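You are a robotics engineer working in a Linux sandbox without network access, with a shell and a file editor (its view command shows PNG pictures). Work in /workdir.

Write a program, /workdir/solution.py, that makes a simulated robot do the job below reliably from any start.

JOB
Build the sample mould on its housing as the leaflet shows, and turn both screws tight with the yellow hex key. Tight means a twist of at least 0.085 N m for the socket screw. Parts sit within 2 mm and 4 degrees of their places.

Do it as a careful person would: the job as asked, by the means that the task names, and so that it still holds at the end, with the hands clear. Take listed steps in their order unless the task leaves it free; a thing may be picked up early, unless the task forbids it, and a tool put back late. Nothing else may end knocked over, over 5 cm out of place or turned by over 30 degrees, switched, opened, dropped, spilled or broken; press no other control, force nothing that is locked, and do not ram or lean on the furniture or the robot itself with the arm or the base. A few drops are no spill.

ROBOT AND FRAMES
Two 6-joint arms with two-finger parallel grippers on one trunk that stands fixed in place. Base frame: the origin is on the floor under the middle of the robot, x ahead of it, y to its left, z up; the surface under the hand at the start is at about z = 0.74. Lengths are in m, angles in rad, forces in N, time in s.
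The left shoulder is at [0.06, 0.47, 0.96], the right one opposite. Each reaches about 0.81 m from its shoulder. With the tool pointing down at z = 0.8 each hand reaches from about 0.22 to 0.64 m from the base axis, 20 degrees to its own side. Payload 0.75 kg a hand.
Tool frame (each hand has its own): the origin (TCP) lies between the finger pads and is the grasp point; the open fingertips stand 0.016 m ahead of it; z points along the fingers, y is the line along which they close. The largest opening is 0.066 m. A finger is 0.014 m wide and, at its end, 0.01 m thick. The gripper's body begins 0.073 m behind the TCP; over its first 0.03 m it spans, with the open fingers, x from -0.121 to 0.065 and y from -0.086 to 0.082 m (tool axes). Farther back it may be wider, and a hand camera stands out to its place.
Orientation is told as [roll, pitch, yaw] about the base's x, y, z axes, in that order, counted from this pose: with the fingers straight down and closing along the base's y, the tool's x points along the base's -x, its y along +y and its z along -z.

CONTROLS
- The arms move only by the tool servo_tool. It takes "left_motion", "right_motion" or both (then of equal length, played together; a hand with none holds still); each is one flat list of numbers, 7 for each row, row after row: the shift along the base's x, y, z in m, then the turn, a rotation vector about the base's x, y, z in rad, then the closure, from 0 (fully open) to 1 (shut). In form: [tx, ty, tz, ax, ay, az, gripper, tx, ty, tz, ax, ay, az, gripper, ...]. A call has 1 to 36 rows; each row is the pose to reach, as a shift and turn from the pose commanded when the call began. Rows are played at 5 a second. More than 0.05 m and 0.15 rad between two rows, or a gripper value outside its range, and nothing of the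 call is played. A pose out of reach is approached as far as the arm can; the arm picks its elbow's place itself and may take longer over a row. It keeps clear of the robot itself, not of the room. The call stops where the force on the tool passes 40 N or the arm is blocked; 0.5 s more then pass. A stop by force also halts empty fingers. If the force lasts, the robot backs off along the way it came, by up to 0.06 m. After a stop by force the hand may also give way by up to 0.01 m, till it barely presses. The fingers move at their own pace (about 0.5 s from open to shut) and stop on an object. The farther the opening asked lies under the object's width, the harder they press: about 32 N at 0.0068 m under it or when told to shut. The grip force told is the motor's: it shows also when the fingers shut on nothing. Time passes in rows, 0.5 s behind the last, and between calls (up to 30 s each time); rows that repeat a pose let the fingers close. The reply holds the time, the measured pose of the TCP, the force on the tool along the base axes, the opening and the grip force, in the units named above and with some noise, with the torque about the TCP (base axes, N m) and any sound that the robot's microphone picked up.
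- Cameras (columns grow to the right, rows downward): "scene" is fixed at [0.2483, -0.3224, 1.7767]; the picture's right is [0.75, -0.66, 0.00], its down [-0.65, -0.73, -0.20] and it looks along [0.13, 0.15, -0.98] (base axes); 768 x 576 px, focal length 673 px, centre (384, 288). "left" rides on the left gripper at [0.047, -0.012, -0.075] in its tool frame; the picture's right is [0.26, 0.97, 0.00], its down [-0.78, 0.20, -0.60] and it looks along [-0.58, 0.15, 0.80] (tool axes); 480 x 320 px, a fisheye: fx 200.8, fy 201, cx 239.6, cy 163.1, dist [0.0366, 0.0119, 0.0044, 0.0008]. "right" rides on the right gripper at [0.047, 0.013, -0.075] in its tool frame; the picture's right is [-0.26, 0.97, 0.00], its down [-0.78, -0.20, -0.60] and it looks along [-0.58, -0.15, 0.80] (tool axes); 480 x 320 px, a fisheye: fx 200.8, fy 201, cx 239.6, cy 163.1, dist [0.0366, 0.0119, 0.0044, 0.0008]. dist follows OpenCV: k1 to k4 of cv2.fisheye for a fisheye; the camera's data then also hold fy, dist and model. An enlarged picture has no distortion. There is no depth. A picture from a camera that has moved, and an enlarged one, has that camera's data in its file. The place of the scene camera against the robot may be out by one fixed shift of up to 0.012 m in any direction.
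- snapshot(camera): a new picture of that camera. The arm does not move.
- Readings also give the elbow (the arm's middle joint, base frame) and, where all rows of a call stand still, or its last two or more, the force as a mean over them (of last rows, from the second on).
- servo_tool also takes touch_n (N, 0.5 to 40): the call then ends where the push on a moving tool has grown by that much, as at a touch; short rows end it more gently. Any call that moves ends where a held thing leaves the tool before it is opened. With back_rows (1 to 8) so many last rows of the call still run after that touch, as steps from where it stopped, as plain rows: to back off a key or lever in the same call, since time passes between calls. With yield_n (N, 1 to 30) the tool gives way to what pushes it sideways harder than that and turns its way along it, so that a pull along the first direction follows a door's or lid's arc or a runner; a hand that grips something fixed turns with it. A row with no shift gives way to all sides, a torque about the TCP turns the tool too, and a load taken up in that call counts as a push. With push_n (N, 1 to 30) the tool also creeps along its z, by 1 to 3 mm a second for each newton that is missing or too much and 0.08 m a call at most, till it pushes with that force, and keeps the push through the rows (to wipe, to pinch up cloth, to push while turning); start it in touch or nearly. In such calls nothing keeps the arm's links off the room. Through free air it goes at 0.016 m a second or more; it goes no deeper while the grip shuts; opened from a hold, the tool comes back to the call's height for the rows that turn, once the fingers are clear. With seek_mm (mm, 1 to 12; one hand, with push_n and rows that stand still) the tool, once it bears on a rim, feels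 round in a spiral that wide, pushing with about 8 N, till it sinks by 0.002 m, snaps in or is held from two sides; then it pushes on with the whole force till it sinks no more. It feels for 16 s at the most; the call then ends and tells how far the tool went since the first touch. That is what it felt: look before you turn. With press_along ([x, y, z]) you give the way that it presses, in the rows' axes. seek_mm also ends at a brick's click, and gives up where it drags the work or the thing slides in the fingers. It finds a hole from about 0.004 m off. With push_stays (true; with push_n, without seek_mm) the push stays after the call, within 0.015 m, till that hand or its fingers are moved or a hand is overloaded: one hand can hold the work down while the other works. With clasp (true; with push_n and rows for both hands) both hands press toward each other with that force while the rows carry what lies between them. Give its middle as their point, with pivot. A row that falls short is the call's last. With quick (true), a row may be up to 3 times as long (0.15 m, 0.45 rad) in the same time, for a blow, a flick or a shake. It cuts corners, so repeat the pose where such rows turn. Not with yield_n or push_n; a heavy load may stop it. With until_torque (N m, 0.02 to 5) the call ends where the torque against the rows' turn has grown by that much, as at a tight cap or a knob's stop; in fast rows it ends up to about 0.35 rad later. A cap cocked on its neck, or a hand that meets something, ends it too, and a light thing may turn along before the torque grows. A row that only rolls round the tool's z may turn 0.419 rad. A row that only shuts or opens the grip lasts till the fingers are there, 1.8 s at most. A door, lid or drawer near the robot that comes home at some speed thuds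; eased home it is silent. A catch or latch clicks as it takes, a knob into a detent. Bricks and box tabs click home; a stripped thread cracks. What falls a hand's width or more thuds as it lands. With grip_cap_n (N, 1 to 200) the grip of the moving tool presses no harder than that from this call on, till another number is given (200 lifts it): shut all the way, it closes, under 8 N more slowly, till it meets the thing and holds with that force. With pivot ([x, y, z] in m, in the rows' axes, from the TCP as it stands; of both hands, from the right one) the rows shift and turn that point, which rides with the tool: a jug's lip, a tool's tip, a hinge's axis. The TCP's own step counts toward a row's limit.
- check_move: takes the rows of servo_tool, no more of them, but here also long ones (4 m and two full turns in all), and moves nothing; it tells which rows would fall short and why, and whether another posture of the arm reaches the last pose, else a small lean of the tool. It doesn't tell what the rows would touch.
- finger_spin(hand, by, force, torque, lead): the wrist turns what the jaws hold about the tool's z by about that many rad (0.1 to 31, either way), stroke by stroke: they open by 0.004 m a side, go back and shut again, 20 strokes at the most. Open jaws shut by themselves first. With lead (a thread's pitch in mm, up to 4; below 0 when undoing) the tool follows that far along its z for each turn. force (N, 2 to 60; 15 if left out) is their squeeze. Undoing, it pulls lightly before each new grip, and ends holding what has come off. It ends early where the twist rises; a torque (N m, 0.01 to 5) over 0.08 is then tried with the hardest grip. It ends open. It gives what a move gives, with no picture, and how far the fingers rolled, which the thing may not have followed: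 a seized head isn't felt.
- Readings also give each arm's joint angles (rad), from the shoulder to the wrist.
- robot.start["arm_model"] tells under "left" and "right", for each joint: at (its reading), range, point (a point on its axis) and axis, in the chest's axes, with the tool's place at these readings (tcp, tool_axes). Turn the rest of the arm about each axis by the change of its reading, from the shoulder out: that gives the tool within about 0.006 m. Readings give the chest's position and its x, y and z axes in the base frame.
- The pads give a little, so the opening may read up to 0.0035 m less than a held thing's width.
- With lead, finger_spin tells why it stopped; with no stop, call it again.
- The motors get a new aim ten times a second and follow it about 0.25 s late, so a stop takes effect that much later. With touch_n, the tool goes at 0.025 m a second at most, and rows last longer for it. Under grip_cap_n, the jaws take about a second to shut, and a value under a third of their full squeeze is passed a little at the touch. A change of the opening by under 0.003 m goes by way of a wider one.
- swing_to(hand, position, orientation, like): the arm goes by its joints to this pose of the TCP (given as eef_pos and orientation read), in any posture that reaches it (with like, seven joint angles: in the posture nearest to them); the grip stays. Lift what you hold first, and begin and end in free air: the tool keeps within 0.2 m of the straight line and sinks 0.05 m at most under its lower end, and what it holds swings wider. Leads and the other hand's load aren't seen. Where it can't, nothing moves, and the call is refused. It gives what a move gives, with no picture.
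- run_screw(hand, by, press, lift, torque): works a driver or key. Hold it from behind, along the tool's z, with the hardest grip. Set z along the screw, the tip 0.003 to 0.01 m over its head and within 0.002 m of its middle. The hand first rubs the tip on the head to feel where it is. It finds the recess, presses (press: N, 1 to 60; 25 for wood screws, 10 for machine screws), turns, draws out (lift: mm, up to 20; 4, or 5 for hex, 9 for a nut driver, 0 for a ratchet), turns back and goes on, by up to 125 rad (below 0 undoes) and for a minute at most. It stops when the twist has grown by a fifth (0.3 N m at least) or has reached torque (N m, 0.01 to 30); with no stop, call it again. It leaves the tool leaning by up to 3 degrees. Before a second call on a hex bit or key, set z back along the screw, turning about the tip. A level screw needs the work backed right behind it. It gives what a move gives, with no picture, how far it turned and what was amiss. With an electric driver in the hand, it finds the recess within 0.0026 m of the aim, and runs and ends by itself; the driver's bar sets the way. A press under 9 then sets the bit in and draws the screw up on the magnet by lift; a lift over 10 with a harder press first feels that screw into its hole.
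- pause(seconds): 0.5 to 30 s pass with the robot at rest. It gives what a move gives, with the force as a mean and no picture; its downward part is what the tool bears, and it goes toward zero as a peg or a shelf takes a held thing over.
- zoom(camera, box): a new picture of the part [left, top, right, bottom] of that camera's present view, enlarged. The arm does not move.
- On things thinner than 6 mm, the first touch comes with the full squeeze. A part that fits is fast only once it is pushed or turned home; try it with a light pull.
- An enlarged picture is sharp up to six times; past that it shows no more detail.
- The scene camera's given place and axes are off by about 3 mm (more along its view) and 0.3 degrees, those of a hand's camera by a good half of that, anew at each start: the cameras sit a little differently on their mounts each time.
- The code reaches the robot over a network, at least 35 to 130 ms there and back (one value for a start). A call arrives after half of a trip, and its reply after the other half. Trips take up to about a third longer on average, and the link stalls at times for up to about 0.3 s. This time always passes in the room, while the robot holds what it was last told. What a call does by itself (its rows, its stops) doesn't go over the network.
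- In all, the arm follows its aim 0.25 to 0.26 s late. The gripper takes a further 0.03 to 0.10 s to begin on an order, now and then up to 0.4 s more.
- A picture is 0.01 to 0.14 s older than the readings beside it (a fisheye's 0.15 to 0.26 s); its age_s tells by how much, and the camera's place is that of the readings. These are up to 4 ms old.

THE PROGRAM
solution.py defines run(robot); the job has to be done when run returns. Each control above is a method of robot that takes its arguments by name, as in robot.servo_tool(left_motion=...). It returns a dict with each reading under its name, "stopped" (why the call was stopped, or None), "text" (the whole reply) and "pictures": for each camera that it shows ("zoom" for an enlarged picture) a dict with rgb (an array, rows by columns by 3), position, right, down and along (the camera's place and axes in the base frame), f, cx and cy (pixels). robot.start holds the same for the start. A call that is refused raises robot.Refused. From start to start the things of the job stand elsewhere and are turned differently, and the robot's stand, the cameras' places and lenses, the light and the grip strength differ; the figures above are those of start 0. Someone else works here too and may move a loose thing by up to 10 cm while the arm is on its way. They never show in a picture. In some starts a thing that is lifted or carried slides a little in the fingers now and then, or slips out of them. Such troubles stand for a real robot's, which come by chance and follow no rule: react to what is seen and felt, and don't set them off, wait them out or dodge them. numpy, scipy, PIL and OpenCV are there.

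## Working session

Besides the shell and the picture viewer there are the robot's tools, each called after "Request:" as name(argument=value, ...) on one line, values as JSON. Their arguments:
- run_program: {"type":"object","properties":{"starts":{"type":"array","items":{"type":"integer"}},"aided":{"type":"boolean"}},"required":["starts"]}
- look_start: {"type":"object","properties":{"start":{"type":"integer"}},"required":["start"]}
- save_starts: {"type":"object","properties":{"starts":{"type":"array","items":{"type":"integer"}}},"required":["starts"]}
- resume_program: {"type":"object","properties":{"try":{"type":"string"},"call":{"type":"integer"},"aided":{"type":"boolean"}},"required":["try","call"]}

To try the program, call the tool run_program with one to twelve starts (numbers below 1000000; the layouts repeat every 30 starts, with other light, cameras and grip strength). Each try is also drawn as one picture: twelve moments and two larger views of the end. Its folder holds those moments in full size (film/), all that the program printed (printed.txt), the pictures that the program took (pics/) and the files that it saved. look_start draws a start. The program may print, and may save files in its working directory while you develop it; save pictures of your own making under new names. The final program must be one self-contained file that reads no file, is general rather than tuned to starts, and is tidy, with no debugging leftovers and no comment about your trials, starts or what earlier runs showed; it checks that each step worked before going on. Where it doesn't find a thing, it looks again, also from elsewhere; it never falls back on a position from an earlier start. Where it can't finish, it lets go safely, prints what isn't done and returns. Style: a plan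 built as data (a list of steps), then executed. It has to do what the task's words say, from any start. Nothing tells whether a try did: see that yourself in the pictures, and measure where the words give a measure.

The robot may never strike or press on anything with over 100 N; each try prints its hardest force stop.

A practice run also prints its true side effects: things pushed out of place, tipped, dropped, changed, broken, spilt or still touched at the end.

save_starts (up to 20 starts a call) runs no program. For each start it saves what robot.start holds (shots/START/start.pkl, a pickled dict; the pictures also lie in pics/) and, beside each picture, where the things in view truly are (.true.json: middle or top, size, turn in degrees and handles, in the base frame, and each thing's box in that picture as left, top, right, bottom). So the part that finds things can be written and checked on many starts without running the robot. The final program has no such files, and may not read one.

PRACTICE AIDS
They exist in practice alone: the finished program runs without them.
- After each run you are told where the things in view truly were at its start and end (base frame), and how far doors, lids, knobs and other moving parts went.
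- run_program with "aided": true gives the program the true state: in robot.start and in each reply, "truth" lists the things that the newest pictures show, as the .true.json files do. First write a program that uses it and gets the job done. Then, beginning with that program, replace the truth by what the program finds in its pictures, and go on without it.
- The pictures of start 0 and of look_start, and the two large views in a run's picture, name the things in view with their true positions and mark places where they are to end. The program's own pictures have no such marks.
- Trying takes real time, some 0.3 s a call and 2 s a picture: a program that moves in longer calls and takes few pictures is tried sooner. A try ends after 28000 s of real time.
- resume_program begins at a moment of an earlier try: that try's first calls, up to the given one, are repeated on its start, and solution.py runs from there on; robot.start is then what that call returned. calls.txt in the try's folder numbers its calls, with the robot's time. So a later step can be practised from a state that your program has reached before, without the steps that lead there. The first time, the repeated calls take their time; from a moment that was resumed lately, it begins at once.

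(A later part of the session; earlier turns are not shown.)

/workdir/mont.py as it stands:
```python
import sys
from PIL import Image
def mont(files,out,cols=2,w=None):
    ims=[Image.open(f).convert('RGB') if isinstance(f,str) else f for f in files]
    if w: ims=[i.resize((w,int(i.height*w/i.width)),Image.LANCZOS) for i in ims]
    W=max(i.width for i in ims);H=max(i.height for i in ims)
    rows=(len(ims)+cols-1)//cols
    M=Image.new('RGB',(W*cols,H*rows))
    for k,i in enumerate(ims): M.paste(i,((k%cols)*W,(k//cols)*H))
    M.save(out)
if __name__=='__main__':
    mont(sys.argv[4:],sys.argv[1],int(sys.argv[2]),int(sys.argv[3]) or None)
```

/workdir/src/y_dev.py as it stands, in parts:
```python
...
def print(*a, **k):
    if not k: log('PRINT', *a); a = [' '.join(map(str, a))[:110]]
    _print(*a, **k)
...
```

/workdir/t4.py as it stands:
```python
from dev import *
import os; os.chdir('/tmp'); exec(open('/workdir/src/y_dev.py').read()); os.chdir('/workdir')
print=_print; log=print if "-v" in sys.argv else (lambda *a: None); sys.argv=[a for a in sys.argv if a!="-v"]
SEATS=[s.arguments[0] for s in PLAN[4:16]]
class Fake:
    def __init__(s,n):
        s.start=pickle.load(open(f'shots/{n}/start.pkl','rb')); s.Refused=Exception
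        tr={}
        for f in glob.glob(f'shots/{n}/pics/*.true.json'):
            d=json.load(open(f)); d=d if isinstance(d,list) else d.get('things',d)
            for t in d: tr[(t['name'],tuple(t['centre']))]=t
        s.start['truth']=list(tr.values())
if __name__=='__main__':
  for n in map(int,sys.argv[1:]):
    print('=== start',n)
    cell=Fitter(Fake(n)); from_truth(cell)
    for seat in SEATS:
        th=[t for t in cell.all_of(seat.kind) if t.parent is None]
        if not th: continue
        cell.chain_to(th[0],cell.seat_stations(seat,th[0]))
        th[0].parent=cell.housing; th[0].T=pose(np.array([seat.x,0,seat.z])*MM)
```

View /workdir/v/a.png

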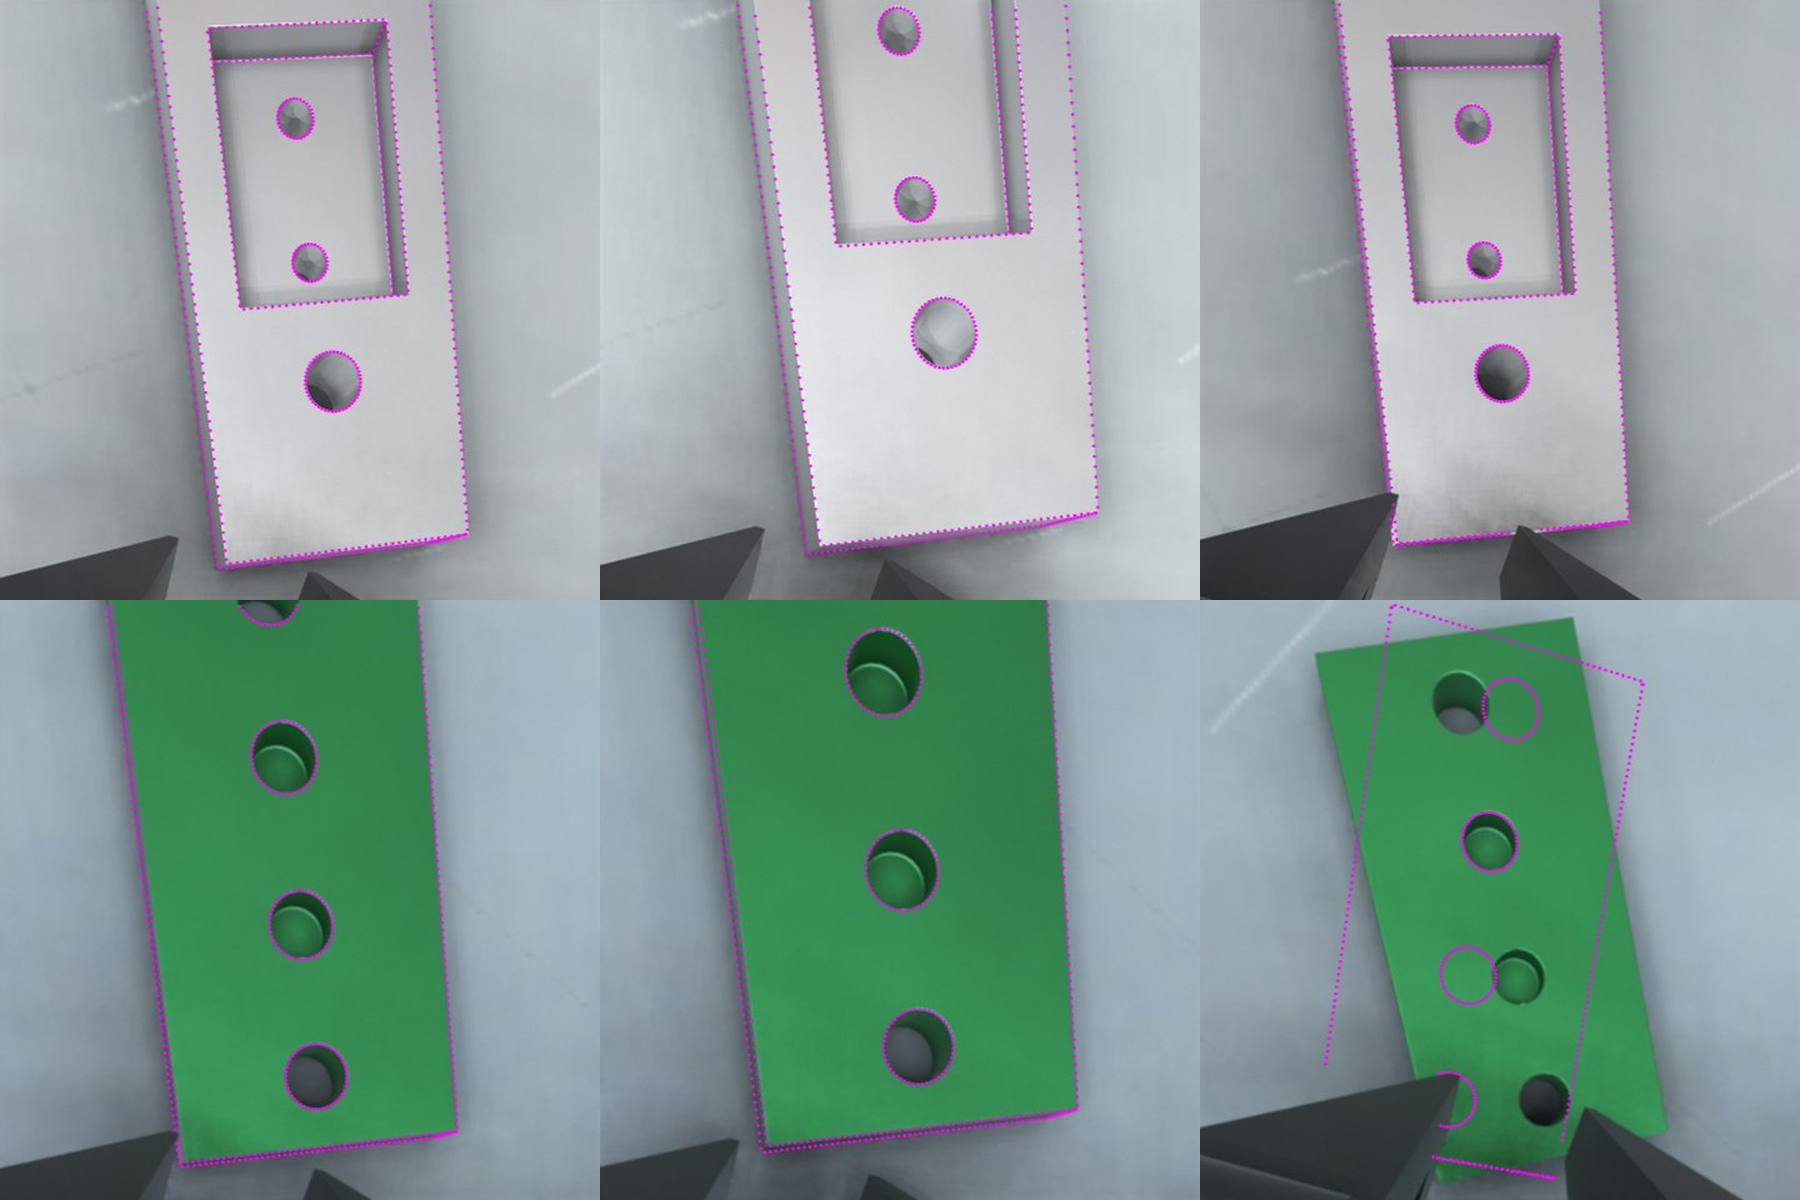

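```bash
cd /workdir && grep "seek screw\|PRINT\|chain screw" runs/033_start54/log.txt | grep -v rack | sed 's/np.float64//g; s/array//g' | cut -c1-150 | head -60; echo; grep "seek key \|PRINT\|chain key\|FORCED" runs/033_start907/log.txt | grep -v "key stand" | sed 's/np.float64//g; s/array//g' | cut -c1-130 | awk 'NR<24 || /PRINT/'; ls runs/033_start54/ov/*scan* runs/033_start907/ov/*scan* | head -30 | tr '\n' ' '
```

```text
[19 12s] seek screw False [0.6  0.6  0.55] (([0.491, 0.062, 0.752]), 0, 0)
[19 12s] seek screw False [0.6  0.6  0.55] (([0.491, 0.062, 0.752]), 0, 0)
[43 103s] seek screw False [0.46 0.45 0.44] (([ 0.514, -0.136,  0.742]), 125, 80)
[43 103s] seek screw False [0.46 0.45 0.44] (([ 0.514, -0.136,  0.742]), 125, 80)
[46 114s] seek screw False [0.36 0.34 0.29] (([ 0.289, -0.138,  0.743]), 61, 79)
[46 114s] seek screw False [0.36 0.34 0.29] (([ 0.289, -0.138,  0.743]), 61, 79)
[49 124s] seek screw False [0.51 0.49 0.46] (([ 0.26 , -0.576,  0.742]), 37, 80)
[49 124s] seek screw False [0.51 0.49 0.46] (([ 0.26 , -0.576,  0.742]), 37, 80)
[53 143s] seek screw False [0.47 0.35 0.33] (([0.503, 0.143, 0.752]), 0, 0)
[53 143s] seek screw False [0.47 0.35 0.33] (([0.503, 0.143, 0.752]), 0, 0)
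[58 166s] seek screw False [0.18 0.14 0.14] (([ 0.228, -0.273,  0.743]), -29, 89)
[58 166s] seek screw False [0.18 0.14 0.14] (([ 0.228, -0.273,  0.743]), -29, 89)
[61 176s] seek screw False [0.41 0.4  0.18] (([ 0.185, -0.092,  0.743]), 136, 88)
[61 176s] seek screw False [0.41 0.4  0.18] (([ 0.185, -0.092,  0.743]), 136, 88)
[65 198s] seek screw False [0.44 0.42 0.41] (([0.179, 0.021, 0.742]), 45, 87)
[65 198s] seek screw False [0.44 0.42 0.41] (([0.179, 0.021, 0.742]), 45, 87)
[69 219s] seek screw False [0.52 0.09 0.04] (([ 0.536, -0.384,  0.742]), -90, 83)
[69 219s] seek screw False [0.52 0.09 0.04] (([ 0.536, -0.384,  0.742]), -90, 83)
[73 236s] seek screw False [0.56 0.48 0.38] (([0.295, 0.239, 0.742]), -176, 80)
[73 236s] seek screw False [0.56 0.48 0.38] (([0.295, 0.239, 0.742]), -176, 80)
[77 252s] seek screw False [0.38 0.22 0.22] (([ 0.487, -0.319,  0.743]), 41, 85)
[77 252s] seek screw False [0.38 0.22 0.22] (([ 0.487, -0.319,  0.743]), 41, 85)
[80 264s] seek screw False [0.41 0.31 0.2 ] (([ 0.311, -0.113,  0.743]), 114, 81)
[80 264s] seek screw False [0.41 0.31 0.2 ] (([ 0.311, -0.113,  0.743]), 114, 81)
[83 278s] seek screw False [0.18 0.16 0.15] (([ 0.249, -0.56 ,  0.743]), -71, 84)
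[83 278s] seek screw False [0.18 0.16 0.15] (([ 0.249, -0.56 ,  0.743]), -71, 84)
[87 294s] seek screw False [0.3  0.27 0.25] (([0.461, 0.009, 0.744]), -10, 83)
[87 294s] seek screw False [0.3  0.27 0.25] (([0.461, 0.009, 0.744]), -10, 83)
[91 312s] seek screw False [0.87 0.57 0.35] (([ 0.397, -0.597,  0.74 ]), 0, 0)
[91 312s] seek screw False [0.44 0.26 0.19] (([ 0.405, -0.589,  0.744]), -180, 79)
[94 321s] seek screw False [0.48 0.4  0.38] (([ 0.401, -0.583,  0.743]), -131, 83)
[97 328s] seek screw False [0.29 0.25 0.25] (([ 0.468, -0.231,  0.759]), -68, 84)
[101 342s] seek screw False [0.31 0.3  0.23] (([0.512, 0.171, 0.743]), -67, 82)
[105 355s] seek screw False [ 0.03  0.03 -0.01] (([ 0.478, -0.63 ,  0.743]), 54, 79)
[108 360s] seek screw False [ 0.08  0.03 -0.01] (([ 0.469, -0.487,  0.743]), 34, 84)
[111 367s] seek screw False [0.09 0.09 0.08] (([0.536, 0.026, 0.743]), 89, 87)
[115 383s] seek screw False [0.34 0.32 0.29] (([0.523, 0.162, 0.744]), -49, 86)
[133 390s] seek screw False [0.59 0.59 0.56] (([0.501, 0.136, 0.752]), 0, 0)
[266 539s] seek screw False [0.62 0.61 0.61] (([ 0.701, -0.291,  0.742]), -160, 80)
[350 641s] seek screw False [0.61 0.59 0.59] (([ 0.702, -0.292,  0.742]), -164, 81)
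[433 741s] seek screw False [0.65 0.62 0.61] (([ 0.713, -0.294,  0.742]), -159, 80)
[537 858s] seek screw False [0.62 0.59 0.59] (([ 0.702, -0.291,  0.742]), -163, 81)
[627 967s] seek screw False [0.65 0.6  0.58] (([ 0.711, -0.293,  0.742]), -159, 80)
[707 1064s] seek screw False [0.61 0.59 0.59] (([ 0.27 , -0.06 ,  0.763]), 0, 0)
[850 1230s] seek screw False [0.63 0.62 0.59] (([ 0.724, -0.296,  0.743]), -160, 80)
[933 1326s] seek screw False [0.66 0.61 0.59] (([ 0.714, -0.294,  0.742]), -160, 80)
[1016 1419s] seek screw False [0.68 0.62 0.59] (([ 0.27 , -0.025,  0.752]), 0, 0)
[1093 1515s] seek screw False [0.67 0.66 0.6 ] (([ 0.72 , -0.295,  0.742]), -159, 80)
[1096 1534s] seek screw False [-0.05 -0.11 -0.12] None
[1099 1544s] seek screw False [0.49 0.35 0.23] (([ 0.286, -0.567,  0.743]), 58, 86)
[1102 1554s] seek screw False [0.55 0.54 0.4 ] (([ 0.282, -0.136,  0.743]), 37, 81)
[1105 1563s] seek screw False [0.33 0.33 0.33] (([ 0.181, -0.249,  0.742]), 149, 88)
[1108 1572s] seek screw False [ 0.06  0.01 -0.01] (([ 0.198, -0.158,  0.742]), -63, 78)
[1112 1587s] seek screw False [-0.02 -0.02 -0.05] None
[1115 1594s] seek screw False [0.37 0.31 0.3 ] (([0.201, 0.144, 0.743]), -48, 80)
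[1119 1608s] seek screw False [0.41 0.36 0.18] (([ 0.475, -0.286,  0.743]), -106, 80)
[1122 1617s] seek screw False [0.47 0.44 0.17] (([ 0.26 , -0.543,  0.742]), -107, 84)
[1125 1625s] seek screw False [0.47 0.18 0.15] (([ 0.421, -0.296,  0.743]), 136, 82)
[1128 1634s] seek screw False [0.38 0.36 0.28] (([ 0.393, -0.105,  0.74 ]), 0, 0)
[1131 1644s] seek screw False [0.43 0.4  0.38] (([ 0.385, -0.6  ,  0.742]), -99, 86)

[19 11s] seek key False [1.16 0.99 0.29] (([ 0.41 , -0.63 ,  0.744]), 90, 0)
[96 215s] FORCED DROP key
[117 225s] seek key False [0.7  0.43 0.18] (([ 0.523, -0.464,  0.743]), 157, 104)
[120 246s] PRINT Trouble key back the key is not where it was
[138 252s] seek key False [0.41 0.22 0.16] (([ 0.581, -0.295,  0.743]), -23, 80)
[155 252s] seek key False [0.41 0.18 0.17] (([ 0.581, -0.295,  0.743]), -23, 80)
[158 284s] seek key False [0.6  0.36 0.2 ] (([ 0.494, -0.471,  0.744]), 145, 79)
[161 293s] seek key False [0.44 0.39 0.39] (([ 0.529, -0.474,  0.743]), 169, 85)
[164 304s] seek key False [-0.1 -0.1 -0.1] None
[167 311s] seek key False [0.19 0.08 0.07] (([0.541, 0.023, 0.743]), -146, 73)
[170 323s] seek key False [0.07 0.07 0.  ] (([ 0.399, -0.364,  0.74 ]), 27, 0)
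[173 333s] seek key False [0.34 0.08 0.05] (([ 0.614, -0.035,  0.742]), -104, 72)
[176 344s] seek key False [0.28 0.23 0.09] (([ 0.437, -0.641,  0.744]), 149, 0)
[179 354s] seek key False [ 0.   -0.07 -0.16] (([ 0.526, -0.457,  0.743]), 164, 90)
[182 365s] seek key False [-0.04 -0.1  -0.1 ] None
[186 383s] seek key False [ 0.17  0.06 -0.08] (([0.713, 0.018, 0.743]), 161, 63)
[191 405s] seek key False [0.28 0.17 0.08] (([ 0.304, -0.071,  0.74 ]), 148, 0)
[196 427s] seek key False [ 0.02 -0.01 -0.04] (([0.485, 0.023, 0.742]), -12, 71)
[200 444s] seek key False [ 0.   -0.07 -0.07] (([ 0.487, -0.57 ,  0.742]), -51, 75)
[203 454s] seek key False [0.27 0.15 0.09] (([ 0.527, -0.461,  0.743]), 159, 98)
[206 462s] seek key False [0.25 0.12 0.07] (([ 0.451, -0.656,  0.743]), -127, 69)
[209 467s] seek key False [0.07 0.06 0.06] (([ 0.374, -0.438,  0.742]), 68, 77)
[213 483s] seek key False [0.16 0.15 0.08] (([0.701, 0.021, 0.743]), 151, 71)
[235 554s] PRINT Trouble key back the key is not to be seen
[348 885s] PRINT Trouble key back the key is not to be seen
[462 1205s] PRINT Trouble key back the key is not to be seen
[574 1543s] PRINT Trouble key back the key is not to be seen
[636 1670s] PRINT Trouble key back the key is not where it was
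[683 1734s] PRINT Trouble key back the key is not where it was
[728 1779s] PRINT Trouble key back the key is not where it was
[729 1785s] PRINT Not done: key back; mount the ejector plate; stand the first ejector pin; stand the second ejector pin; mount th
runs/033_start54/ov/0019_scan.jpg runs/033_start54/ov/0133_scan.jpg runs/033_start54/ov/0266_scan.jpg runs/033_start54/ov/0350_scan.jpg runs/033_start54/ov/0433_scan.jpg runs/033_start54/ov/0537_scan.jpg runs/033_start54/ov/0627_scan.jpg runs/033_start54/ov/0707_scan.jpg runs/033_start54/ov/0850_scan.jpg runs/033_start54/ov/0933_scan.jpg runs/033_start54/ov/1016_scan.jpg runs/033_start54/ov/1093_scan.jpg runs/033_start54/ov/1235_scan.jpg runs/033_start54/ov/1256_scan.jpg runs/033_start54/ov/1273_scan.jpg runs/033_start54/ov/1307_scan.jpg runs/033_start54/ov/1328_scan.jpg runs/033_start54/ov/1345_scan.jpg runs/033_start54/ov/1414_scan.jpg runs/033_start54/ov/1431_scan.jpg runs/033_start54/ov/1523_scan.jpg runs/033_start54/ov/1547_scan.jpg runs/033_start54/ov/1564_scan.jpg runs/033_start54/ov/1607_scan.jpg runs/033_start54/ov/1624_scan.jpg runs/033_start907/ov/0019_scan.jpg runs/033_start907/ov/0117_scan.jpg runs/033_start907/ov/0138_scan.jpg runs/033_start907/ov/0155_scan.jpg runs/033_start907/ov/0253_scan.jpg 
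```

```bash
cd /workdir && cat src/d_things.py src/e_search.py
```

```text
class Thing(Node):
    def __init__(self, kind, T):
        super().__init__(T, shape=SHAPES[kind])
        self.kind, self.fixed, self.examined = kind, kind in FURNITURE, False

    @property
    def middle(self):
        return carry(self.world, self.shape.middle)

    @property
    def corners(self):
        return carry(self.world, self.shape.corners)

    @property
    def leans(self):
        return self.kind in BLOCKS and bool(abs(self.world[2, 2]) < np.cos(3 * DEG))


class Obstacles:
    """Bodies to keep clear of, and the table."""

    def __init__(self, bodies, table=TABLE):
        self.bodies, self.table = [(shape, T, inv(T)) for shape, T in bodies], table
        corners = [carry(T, shape.corners) for shape, T in bodies]
        self.low = np.array([c.min(0) for c in corners]).reshape(-1, 3)
        self.high = np.array([c.max(0) for c in corners]).reshape(-1, 3)

    def room(self, bodies, within):
        """How near these bodies come to an obstacle, up to a limit."""
        for shape, T in bodies:
            corners, back = carry(T, shape.corners), inv(T)
            low, high = corners.min(0), corners.max(0)
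            within = min(within, low[2] - self.table)
            reach = max(within, 0)
            for k in np.flatnonzero(((self.low < high + reach) & (self.high > low - reach)).all(1)):
                other, place, other_back = self.bodies[k]
                within = min(within, other.distance(carry(other_back @ T, shape.skeleton), reach),
                             shape.distance(carry(back @ place, other.skeleton), reach))
        return within


# ---------------------------------------------------------------- searching a picture for things

# How many there are, their hue in degrees (or 'dark' or 'grey'), their turns of symmetry, and whether they tip over.
Sort = namedtuple('Sort', 'count colour folds tips')
SORTS = {
    'leaflet': Sort(1, 'white', 1, False), 'housing': Sort(1, 'grey', 2, False), 'pin rack': Sort(1, 'dark', 1, False),
    'screw rack': Sort(1, 'dark', 1, False), 'key stand': Sort(1, 'dark', 2, False),
    'cavity plate': Sort(1, -149, 2, False), 'retainer plate': Sort(1, 6, 2, False), 'ejector plate': Sort(1, 140, 2, False),
    'core plate': Sort(1, 'grey', 2, False), 'key': Sort(1, 54, 2, True), 'insert': Sort(1, 38, 2, False),
    'bush': Sort(1, 'grey', 2, True), 'spring': Sort(2, 53, 12, True), 'pin': Sort(2, 'grey', 12, True),
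    'screw': Sort(2, 'grey', 12, True),
}
FURNITURE = ('leaflet', 'housing', 'pin rack', 'screw rack', 'key stand')
BERTHS = {'pin': ('pin rack', [(-55, 0, 4), (-18, 0, 4)]), 'key': ('key stand', [(0, 0, 4)])}


@lru_cache(None)
def laden(kind):
    """A thing's shape; a rack's with all that belongs in it."""
    shape = Shape().join(SHAPES[kind], (0, 0, 0))
    for guest, (rack, places) in BERTHS.items():
        for place in places if rack == kind else ():
            shape.join(SHAPES[guest], place)
    return shape


@lru_cache(None)
def attitudes_of(kind):
    """The ways in which a thing rests on a level surface, upright first."""
    shape, sort = SHAPES[kind], SORTS[kind]
    planes = ConvexHull(shape.corners).equations
    heights = -(planes[:, :3] @ shape.middle + planes[:, 3])
    attitudes = [np.eye(4)]
    for normal, height in zip(planes[:, :3], heights) if sort.tips else ():
        stable = height < 0.022 and (planes[:, :3] @ normal * height <= heights + 1e-6).all()
        if stable and (normal[2] < 0.9 or kind in ('bush', 'screw')) and all(abs(normal[2] + T[2, 2]) > 0.06 for T in attitudes):
            R = Rotation.align_vectors([-UP], [normal])[0].as_matrix()
            attitudes.append(pose(UP * height - R @ shape.middle, R))
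    return attitudes


def grounded(kind, turn):
    """The pose in which a thing, turned so, touches the level, with its middle over the origin."""
    shape, R = SHAPES[kind], rot(turn)
    return pose(-UP * ((shape.corners - shape.middle) @ R[2]).min() - R @ shape.middle, R)


def leanings_of(kind):
    """The attitudes of a part that has fallen."""
    return [grounded(kind, heading(k * np.pi / count) * tilt * DEG)
            for tilt, count in ((12, 3), (24, 4), (36, 6), (52, 4), (70, 4), (90, 2), (180, 1)) for k in range(count)]


def laid_along(kind, T, axis):
    """The nearest pose in which a part touches the table with its z along this axis."""
    R = Rotation.align_vectors([axis], [T[:3, 2]])[0] * Rotation.from_matrix(T[:3, :3])
    return shifted(grounded(kind, R.as_rotvec()), np.r_[carry(T, SHAPES[kind].middle)[:2], TABLE])


def levelled(kind, T):
    """The nearest pose in which a part lies flat on the table, either way up."""
    return laid_along(kind, T, UP * np.copysign(1, T[2, 2]))


def lain_down(kind, T):
    """The nearest pose in which a round part rests on the table."""
    slope = min((attitude[2, 2] for attitude in attitudes_of(kind)), key=lambda slope: abs(slope - T[2, 2]))
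    return laid_along(kind, T, unit(T[:3, 2] * [1, 1, 0]) * np.sqrt(max(1 - slope ** 2, 0)) + UP * slope)


def lies_flat(kind, T):
    return abs(T[2, 2]) > np.cos(3 * DEG) and abs(T[2, 3] - levelled(kind, T)[2, 3]) < 4 * MM


def flip_of(kind):
    return turned(np.eye(4), (np.pi, 0, 0), UP * BLOCKS[kind] * MM)


def face_up(kind, T):
    """A plate that is the same on both faces is never upside down."""
    return T @ flip_of(kind) if kind in TWO_FACED and T[2, 2] < 0 else T


def askew(thing, eye, across, along, turn):
    """The spread of a part that may be off by so many mm across and along the line of sight, and turned any way."""
    ray = thing.world[:3, :3].T @ unit(thing.middle - eye)
    return spread_of(across, turn) + np.outer(np.r_[ray, 0, 0, 0], np.r_[ray, 0, 0, 0]) * (along * MM) ** 2


class Search:
    """Tries a thing's edges and colour at the likely spots that a view shows, and fits the best guesses."""

    def __init__(self, view, area):
        self.view, self.area = view, area
        self.eye = view.node.world[:3, 3]
        spots = self.grid(0.01)
        pixels, depths = view.project(spots)
        self.coarse = view.part(pixels.min(0) - 0.15 * view.f, pixels.max(0) + 0.15 * view.f,
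                                min(1.0, 1400 * np.median(depths) / view.f))
        self.scale = self.coarse.f / np.median(depths)
        table = np.median(self.coarse.colours(self.coarse.project(spots[view.clear(spots, [])])[0]), 0)
        red, green, blue = np.moveaxis(np.log((self.coarse.smooth + 10) / (table + 10)), -1, 0)
        self.tint, self.light = red - (green + blue) / 2 + 0.866j * (green - blue), (red + green + blue) / 3
        self.busy = np.max(oriented_edges(self.coarse.smooth, 10), 0) * np.float32(1 / 255)

    def grid(self, step, margin=0.0):
        (x0, x1), (y0, y1) = self.area
        spots = np.stack(np.meshgrid(np.arange(x0, x1, step), np.arange(y0, y1, step), TABLE), -1).reshape(-1, 3)
        pixels, depths = self.view.project(spots)
        return spots[self.view.inside(pixels, -margin * self.view.f / np.maximum(depths, 0.1)[:, None]) & (depths > 0.05)]

    def lookup(self, image, pixels):
        at = np.clip(pixels + 0.5, 0, self.coarse.size - 1).astype(np.int32)
        return image[at[..., 1], at[..., 0]]

    def likeness(self, colour):
        """How well each pixel has this colour."""
        strength = np.abs(self.tint)
        if isinstance(colour, str):
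            shade = {'dark': -self.light / 0.35, 'white': 1 + self.light / 0.1, 'grey': 1}[colour]
            return np.clip(2 - strength / 0.15, 0, 1) * np.clip(shade, 0, 1)
        astray = np.abs(wrap(np.angle(self.tint) - colour * DEG)) / DEG
        return np.clip(strength / 0.25, 0, 1) * np.clip(2 - astray / 10, 0, 1)

    def cover(self, bodies, grown):
        """The pixels that these bodies fill, grown by so many metres."""
        filled = np.zeros(self.coarse.size[::-1], np.uint8)
        for shape, T in bodies:
            for solid in shape.solids:
                pixels, depths = self.coarse.project(carry(T, solid.corners))
                if depths.min() > 0.005:
                    outline = cv2.convexHull(pixels.astype(np.int32))
                    cv2.fillConvexPoly(filled, outline, 1)
                    cv2.polylines(filled, [outline], True, 1, max(1, int(2 * grown * self.scale)))
        return filled

    def shifted_pixels(self, points, shifts):
        R = self.coarse.node.world[:3, :3]
        local = ((points - self.eye) @ R).astype(np.float32) + (shifts @ R).astype(np.float32)[:, None]
        return np.float32(self.coarse.centre) + np.float32(self.coarse.f) * local[..., :2] / local[..., 2:]

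    def along_rays(self, spots, rise):
        return spots + (self.eye - spots) * rise / (self.eye[2] - spots[:, 2:])

    def promising(self, kind, spots, evidence, most=1500):
        """The spots at which this evidence gathers to about the thing's size."""
        if SHAPES[kind].radius > 0.1:
            return spots
        reach = 2 * int(0.8 * SHAPES[kind].radius * self.scale) + 1
        blob = cv2.blur(evidence, (reach, reach)) - 0.8 * cv2.blur(evidence, (2 * reach + 1, 2 * reach + 1))
        blob = self.lookup(blob, self.coarse.project(spots + SHAPES[kind].middle * UP)[0])
        best = np.argsort(-blob)[:most]
        return spots[best[blob[best] > 0.15 * blob.max(initial=0)]]

    def lots(self, kind, known, step, free, likeness):
        """Where a thing may stand: each lot of spots with its attitudes, the pixels that count, and a doubt."""
        attitudes, everywhere = attitudes_of(kind), np.ones_like(free)
        rack, places = BERTHS.get(kind, (None, None))
        for thing in known:
            if thing.kind == rack:
                yield carry(thing.world, np.array(places) * MM), attitudes[:1], everywhere, -0.2
        coloured = SORTS[kind].colour != 'grey'
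        spots, evidence = self.grid(step, SHAPES[kind].radius / 2), likeness * (1 if coloured else self.busy)
        yield self.promising(kind, spots, evidence * free), attitudes, free, 0.0
        tops = [np.zeros((0, 3))]
        for thing in known if kind not in FURNITURE and SHAPES[kind].radius < 0.04 else ():
            for solid in thing.shape.solids if 0.05 < thing.shape.radius < 0.2 and thing.kind != 'key' else ():
                local = carry(inv(thing.world), spots) * [1, 1, 0] + UP * solid.corners[:, 2].max()
                local = local[np.linalg.norm((local - solid.middle)[:, :2], axis=1) < solid.radius]
                tops.append(carry(thing.world, local[(local @ solid.planes[:, :3].T + solid.planes[:, 3]).max(1) < 1e-4]))
        yield self.promising(kind, np.vstack(tops), evidence), attitudes, everywhere, 0.1 if coloured else 0.35

    def fallen_lots(self, kind, known, step, free, likeness):
        """Where a part may have fallen: anywhere, and also onto the housing."""
        grey = SORTS[kind].colour == 'grey'
        unprinted = 1 - self.cover([(t.shape, t.world) for t in known if t.kind == 'leaflet'], 0.02)
        spots = self.promising(kind, self.grid(step), likeness * unprinted * (self.busy * free if grey else 1), 150)
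        perches = self.along_rays(spots, 0.05)
        near = [np.linalg.norm(perches - t.middle, axis=1) < 0.09 for t in known if t.kind == 'housing']
        yield np.vstack([spots] + [perches[which] for which in near]), leanings_of(kind), np.ones_like(free), 0.05 + 0.1 * grey

    def guesses(self, kind, spots, attitudes, counted, likeness, step):
        """The thing at these spots, in these attitudes and at every heading; the likeliest first."""
        shape, found = laden(kind), []
        blur = int(np.clip(round(0.7 * step * self.scale), 2, 12))
        cells = np.floor((self.coarse.project(spots)[0] - self.coarse.centre) / self.coarse.f / 0.3) @ [1, 100]
        for attitude in attitudes:
            folds = SORTS[kind].folds if abs(attitude[2, 2]) > 0.99 else 1
            count = 1 if folds == 12 else int(np.clip(np.pi * shape.radius / step, 12, 90) / folds)
            rise = (carry(attitude, shape.middle) - shape.middle)[2]
            feet = self.along_rays(spots, rise) - UP * rise
            for yaw, cell in product(np.arange(count) * 2 * np.pi / folds / count, np.unique(cells)):
                here = feet[cells == cell]
                probe = Node(flat(np.median(here, 0), yaw) @ attitude, shape=shape)
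                if kind == 'leaflet' and probe.T[0, 1] < 0.7:
                    continue
                shifts = here - np.median(here, 0)
                trace = Trace(self.coarse, probe, [probe], [], max(4, shape.radius * self.scale / 5), whole=True)
                pixels = self.shifted_pixels(trace.points, shifts)
                edges = self.coarse.straight_evidence(blur, trace.directions, pixels)
                weights = self.lookup(counted, pixels) * self.coarse.inside(pixels)
                tint = self.lookup(likeness, self.shifted_pixels(carry(probe.T, shape.inner), shifts)).mean(1)
                scores = ((edges - 0.1) * weights).sum(1) / (len(trace.points) + 1) + 0.3 * tint
                found += [(scores[k], shifted(probe.T, shifts[k])) for k in np.argsort(-scores)[:12]]
        return [T for _, T in sorted(found, key=lambda guess: -guess[0])]

    def appraise(self, probe, known, step, free, likeness, fallen):
        """Fit one guess. Its worth grows with its edges and its colour, and falls with clutter round it."""
        tipped, back = tilt_of(probe.T) > 0.05, probe.T[:3, :3].T
        spread = spread_of((step / MM, step / MM, 0.1 + tipped), (0.1 + 4 * tipped, 0.1 + 4 * tipped,
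                                                                 min(step / probe.shape.radius / DEG, 12)), back)
        if fallen:
            spread = askew(probe, self.eye, step / MM, 15, 8)
        view = self.view.around(probe.corners, 3 * step * self.view.f / norm(probe.middle - self.eye))
        if probe.kind == 'leaflet':
            view = self.coarse
        fit = Fit([view], [probe], [probe], spread, known).run(1000 if fallen else 200)
        body = [(probe.shape, probe.T)]
        inner = carry(probe.T, probe.shape.inner)
        if any(t.shape.distance(carry(inv(t.world), np.vstack([inner, probe.middle])), MM) < -2 * MM for t in known
               if not fallen and t.kind != BERTHS.get(probe.kind, [None])[0]):
            return -1.0
        seen, whole = Trace(view, probe, [probe] + known, [], 3), Trace(view, probe, [probe], [], 3, whole=True)
        edges = view.straight_evidence(1, seen.directions, seen.pixels).sum()
        edges /= np.sqrt((len(seen.pixels) + 10) * (len(whole.pixels) + 10))
        halo = (self.cover(body, 0.008) > self.cover(body, 0.003)) & (free > 0)
        clutter = 1.5 * self.busy[halo].sum() / (halo.sum() + 50)
        if not isinstance(SORTS[probe.kind].colour, str):
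            rim = (self.cover(body, 0.005) > self.cover(body, 0.001)) & (free > 0)
            clutter += likeness[rim].sum() / (rim.sum() + 50)
        tint = self.lookup(likeness, self.coarse.project(inner)[0]).mean()
        return edges + 0.3 * (tint - 1) - clutter + 0.5 * fit.quality()

    def find(self, kind, known, fallen=False):
        """Guesses at one more thing of this kind, each with its worth."""
        step = np.clip(laden(kind).radius / 7, 0.002, 0.012)
        free = 1 - self.cover([(t.shape, t.world) for t in known] + self.view.screens, 0.002)
        likeness, options = self.likeness(SORTS[kind].colour), []
        for spots, attitudes, counted, doubt in (self.fallen_lots if fallen else self.lots)(kind, known, step, free, likeness):
            tried = []
            for T in self.guesses(kind, spots, attitudes, counted, likeness, step):
                probe = Thing(kind, T)
                probe.shape = laden(kind)
                facing = T[:2, 0] if SORTS[kind].folds == 1 else T[:2, 2]
                outline = np.r_[probe.corners.min(0), probe.corners.max(0), 0.1 * T[2, 2], probe.shape.radius * facing]
                if all(np.abs(outline - other).max() > 2 * step for other in tried):
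                    tried.append(outline)
                    worth = self.appraise(probe, known, step, counted if doubt > 0 and not fallen else free, likeness, fallen)
                    sunk = max(TABLE - 5 * MM - probe.corners[:, 2].min(), 0) * fallen
                    options.append((worth - doubt - (0.02 if fallen else 0.06) * tilt_of(T) - sunk / 0.03, probe.T))
                if len(tried) >= min(5 + 2 * len(attitudes), 20):
                    break
        return options
```

```bash
cd /workdir && python3 - <<'EOF'
from PIL import Image
im=Image.open('runs/033_start54/ov/1093_scan.jpg'); print(im.size)
im.resize((1000,750)).save('v/b1.png')
im=Image.open('runs/033_start907/ov/0117_scan.jpg'); im.resize((1000,750)).save('v/b2.png')
EOF
ls runs/033_start907/ov | awk -F_ '$1>=117 && $1<=162' | tr '\n' ' '; ls runs/033_start54/ | head -80 | tr '\n' ' ';  python3 mont.py v/a.png 2 900 v/b1.png v/b2.png runs/033_start907/ov/0120_r.jpg runs/033_start907/ov/0158_r.jpg; cat s6.py
```

```text
(3072, 2304)
0117_scan.jpg 0120_r.jpg 0138_scan.jpg 0155_scan.jpg 0158_r.jpg 0161_r.jpg calls.txt ck_0.pkl ck_1.pkl ck_10.pkl ck_11.pkl ck_12.pkl ck_13.pkl ck_14.pkl ck_15.pkl ck_2.pkl ck_3.pkl ck_4.pkl ck_5.pkl ck_6.pkl ck_7.pkl ck_8.pkl ck_9.pkl ck_seek101.pkl ck_seek1016.pkl ck_seek105.pkl ck_seek108.pkl ck_seek1093.pkl ck_seek1096.pkl ck_seek1099.pkl ck_seek1102.pkl ck_seek1105.pkl ck_seek1108.pkl ck_seek111.pkl ck_seek1112.pkl ck_seek1115.pkl ck_seek1119.pkl ck_seek1122.pkl ck_seek1125.pkl ck_seek1128.pkl ck_seek1131.pkl ck_seek1134.pkl ck_seek1137.pkl ck_seek1141.pkl ck_seek1144.pkl ck_seek1147.pkl ck_seek115.pkl ck_seek1151.pkl ck_seek1154.pkl ck_seek1157.pkl ck_seek1161.pkl ck_seek1235.pkl ck_seek1256.pkl ck_seek1273.pkl ck_seek1276.pkl ck_seek1279.pkl ck_seek1282.pkl ck_seek1285.pkl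 ck_seek1307.pkl ck_seek1328.pkl ck_seek133.pkl ck_seek1345.pkl ck_seek1348.pkl ck_seek1351.pkl ck_seek1354.pkl ck_seek1357.pkl ck_seek1360.pkl ck_seek1363.pkl ck_seek1366.pkl ck_seek1370.pkl ck_seek1373.pkl ck_seek1377.pkl ck_seek1380.pkl ck_seek1383.pkl ck_seek1386.pkl ck_seek1389.pkl ck_seek1392.pkl ck_seek1414.pkl ck_seek1431.pkl ck_seek1434.pkl ck_seek1437.pkl ck_seek1440.pkl ck_seek1443.pkl ck_seek1446.pkl ck_seek1449.pkl ck_seek1452.pkl from t4 import *
run=sys.argv[1]; kind=sys.argv[2]; ims=[]
for n in sys.argv[3:]:
    cell,e=restore(f'/workdir/runs/{run}/ck_seek{n}.pkl',Fake(0))
    for t in cell.things: t.shape=SHAPES[t.kind]
    v=View(dict(rgb=e['rgb'],f=e['f'],cx=e['centre'][0]+.5,cy=e['centre'][1]+.5),e['node'],cell.screens())
    s=Search(v,cell.area if e['area'] is None else e['area']); t0=time.process_time()
    o=sorted(s.find(kind,cell.things,True),key=lambda o:-o[0])
    print(n,cell.missing(),f'cpu {time.process_time()-t0:.1f}')
    for w,T in o[:5]: print('  ',round(w,2),np.round(carry(T,SHAPES[kind].middle),3),'normal',np.round(T[:3,2],2),'x',np.round(T[:3,0],2),'low',round((carry(T,SHAPES[kind].corners)[:,2].min()-TABLE)/MM,1))
    if o:
        t=Thing(kind,o[0][1]); vv=v.around(t.corners,60); im=overlay(vv,[t],cell.things); ims.append(cv2.resize(im,(500,int(500*im.shape[0]/im.shape[1]))))
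h=max(i.shape[0] for i in ims); Image.fromarray(np.hstack([np.pad(i,((0,h-i.shape[0]),(0,0),(0,0))) for i in ims])).save('v/a.png')
```

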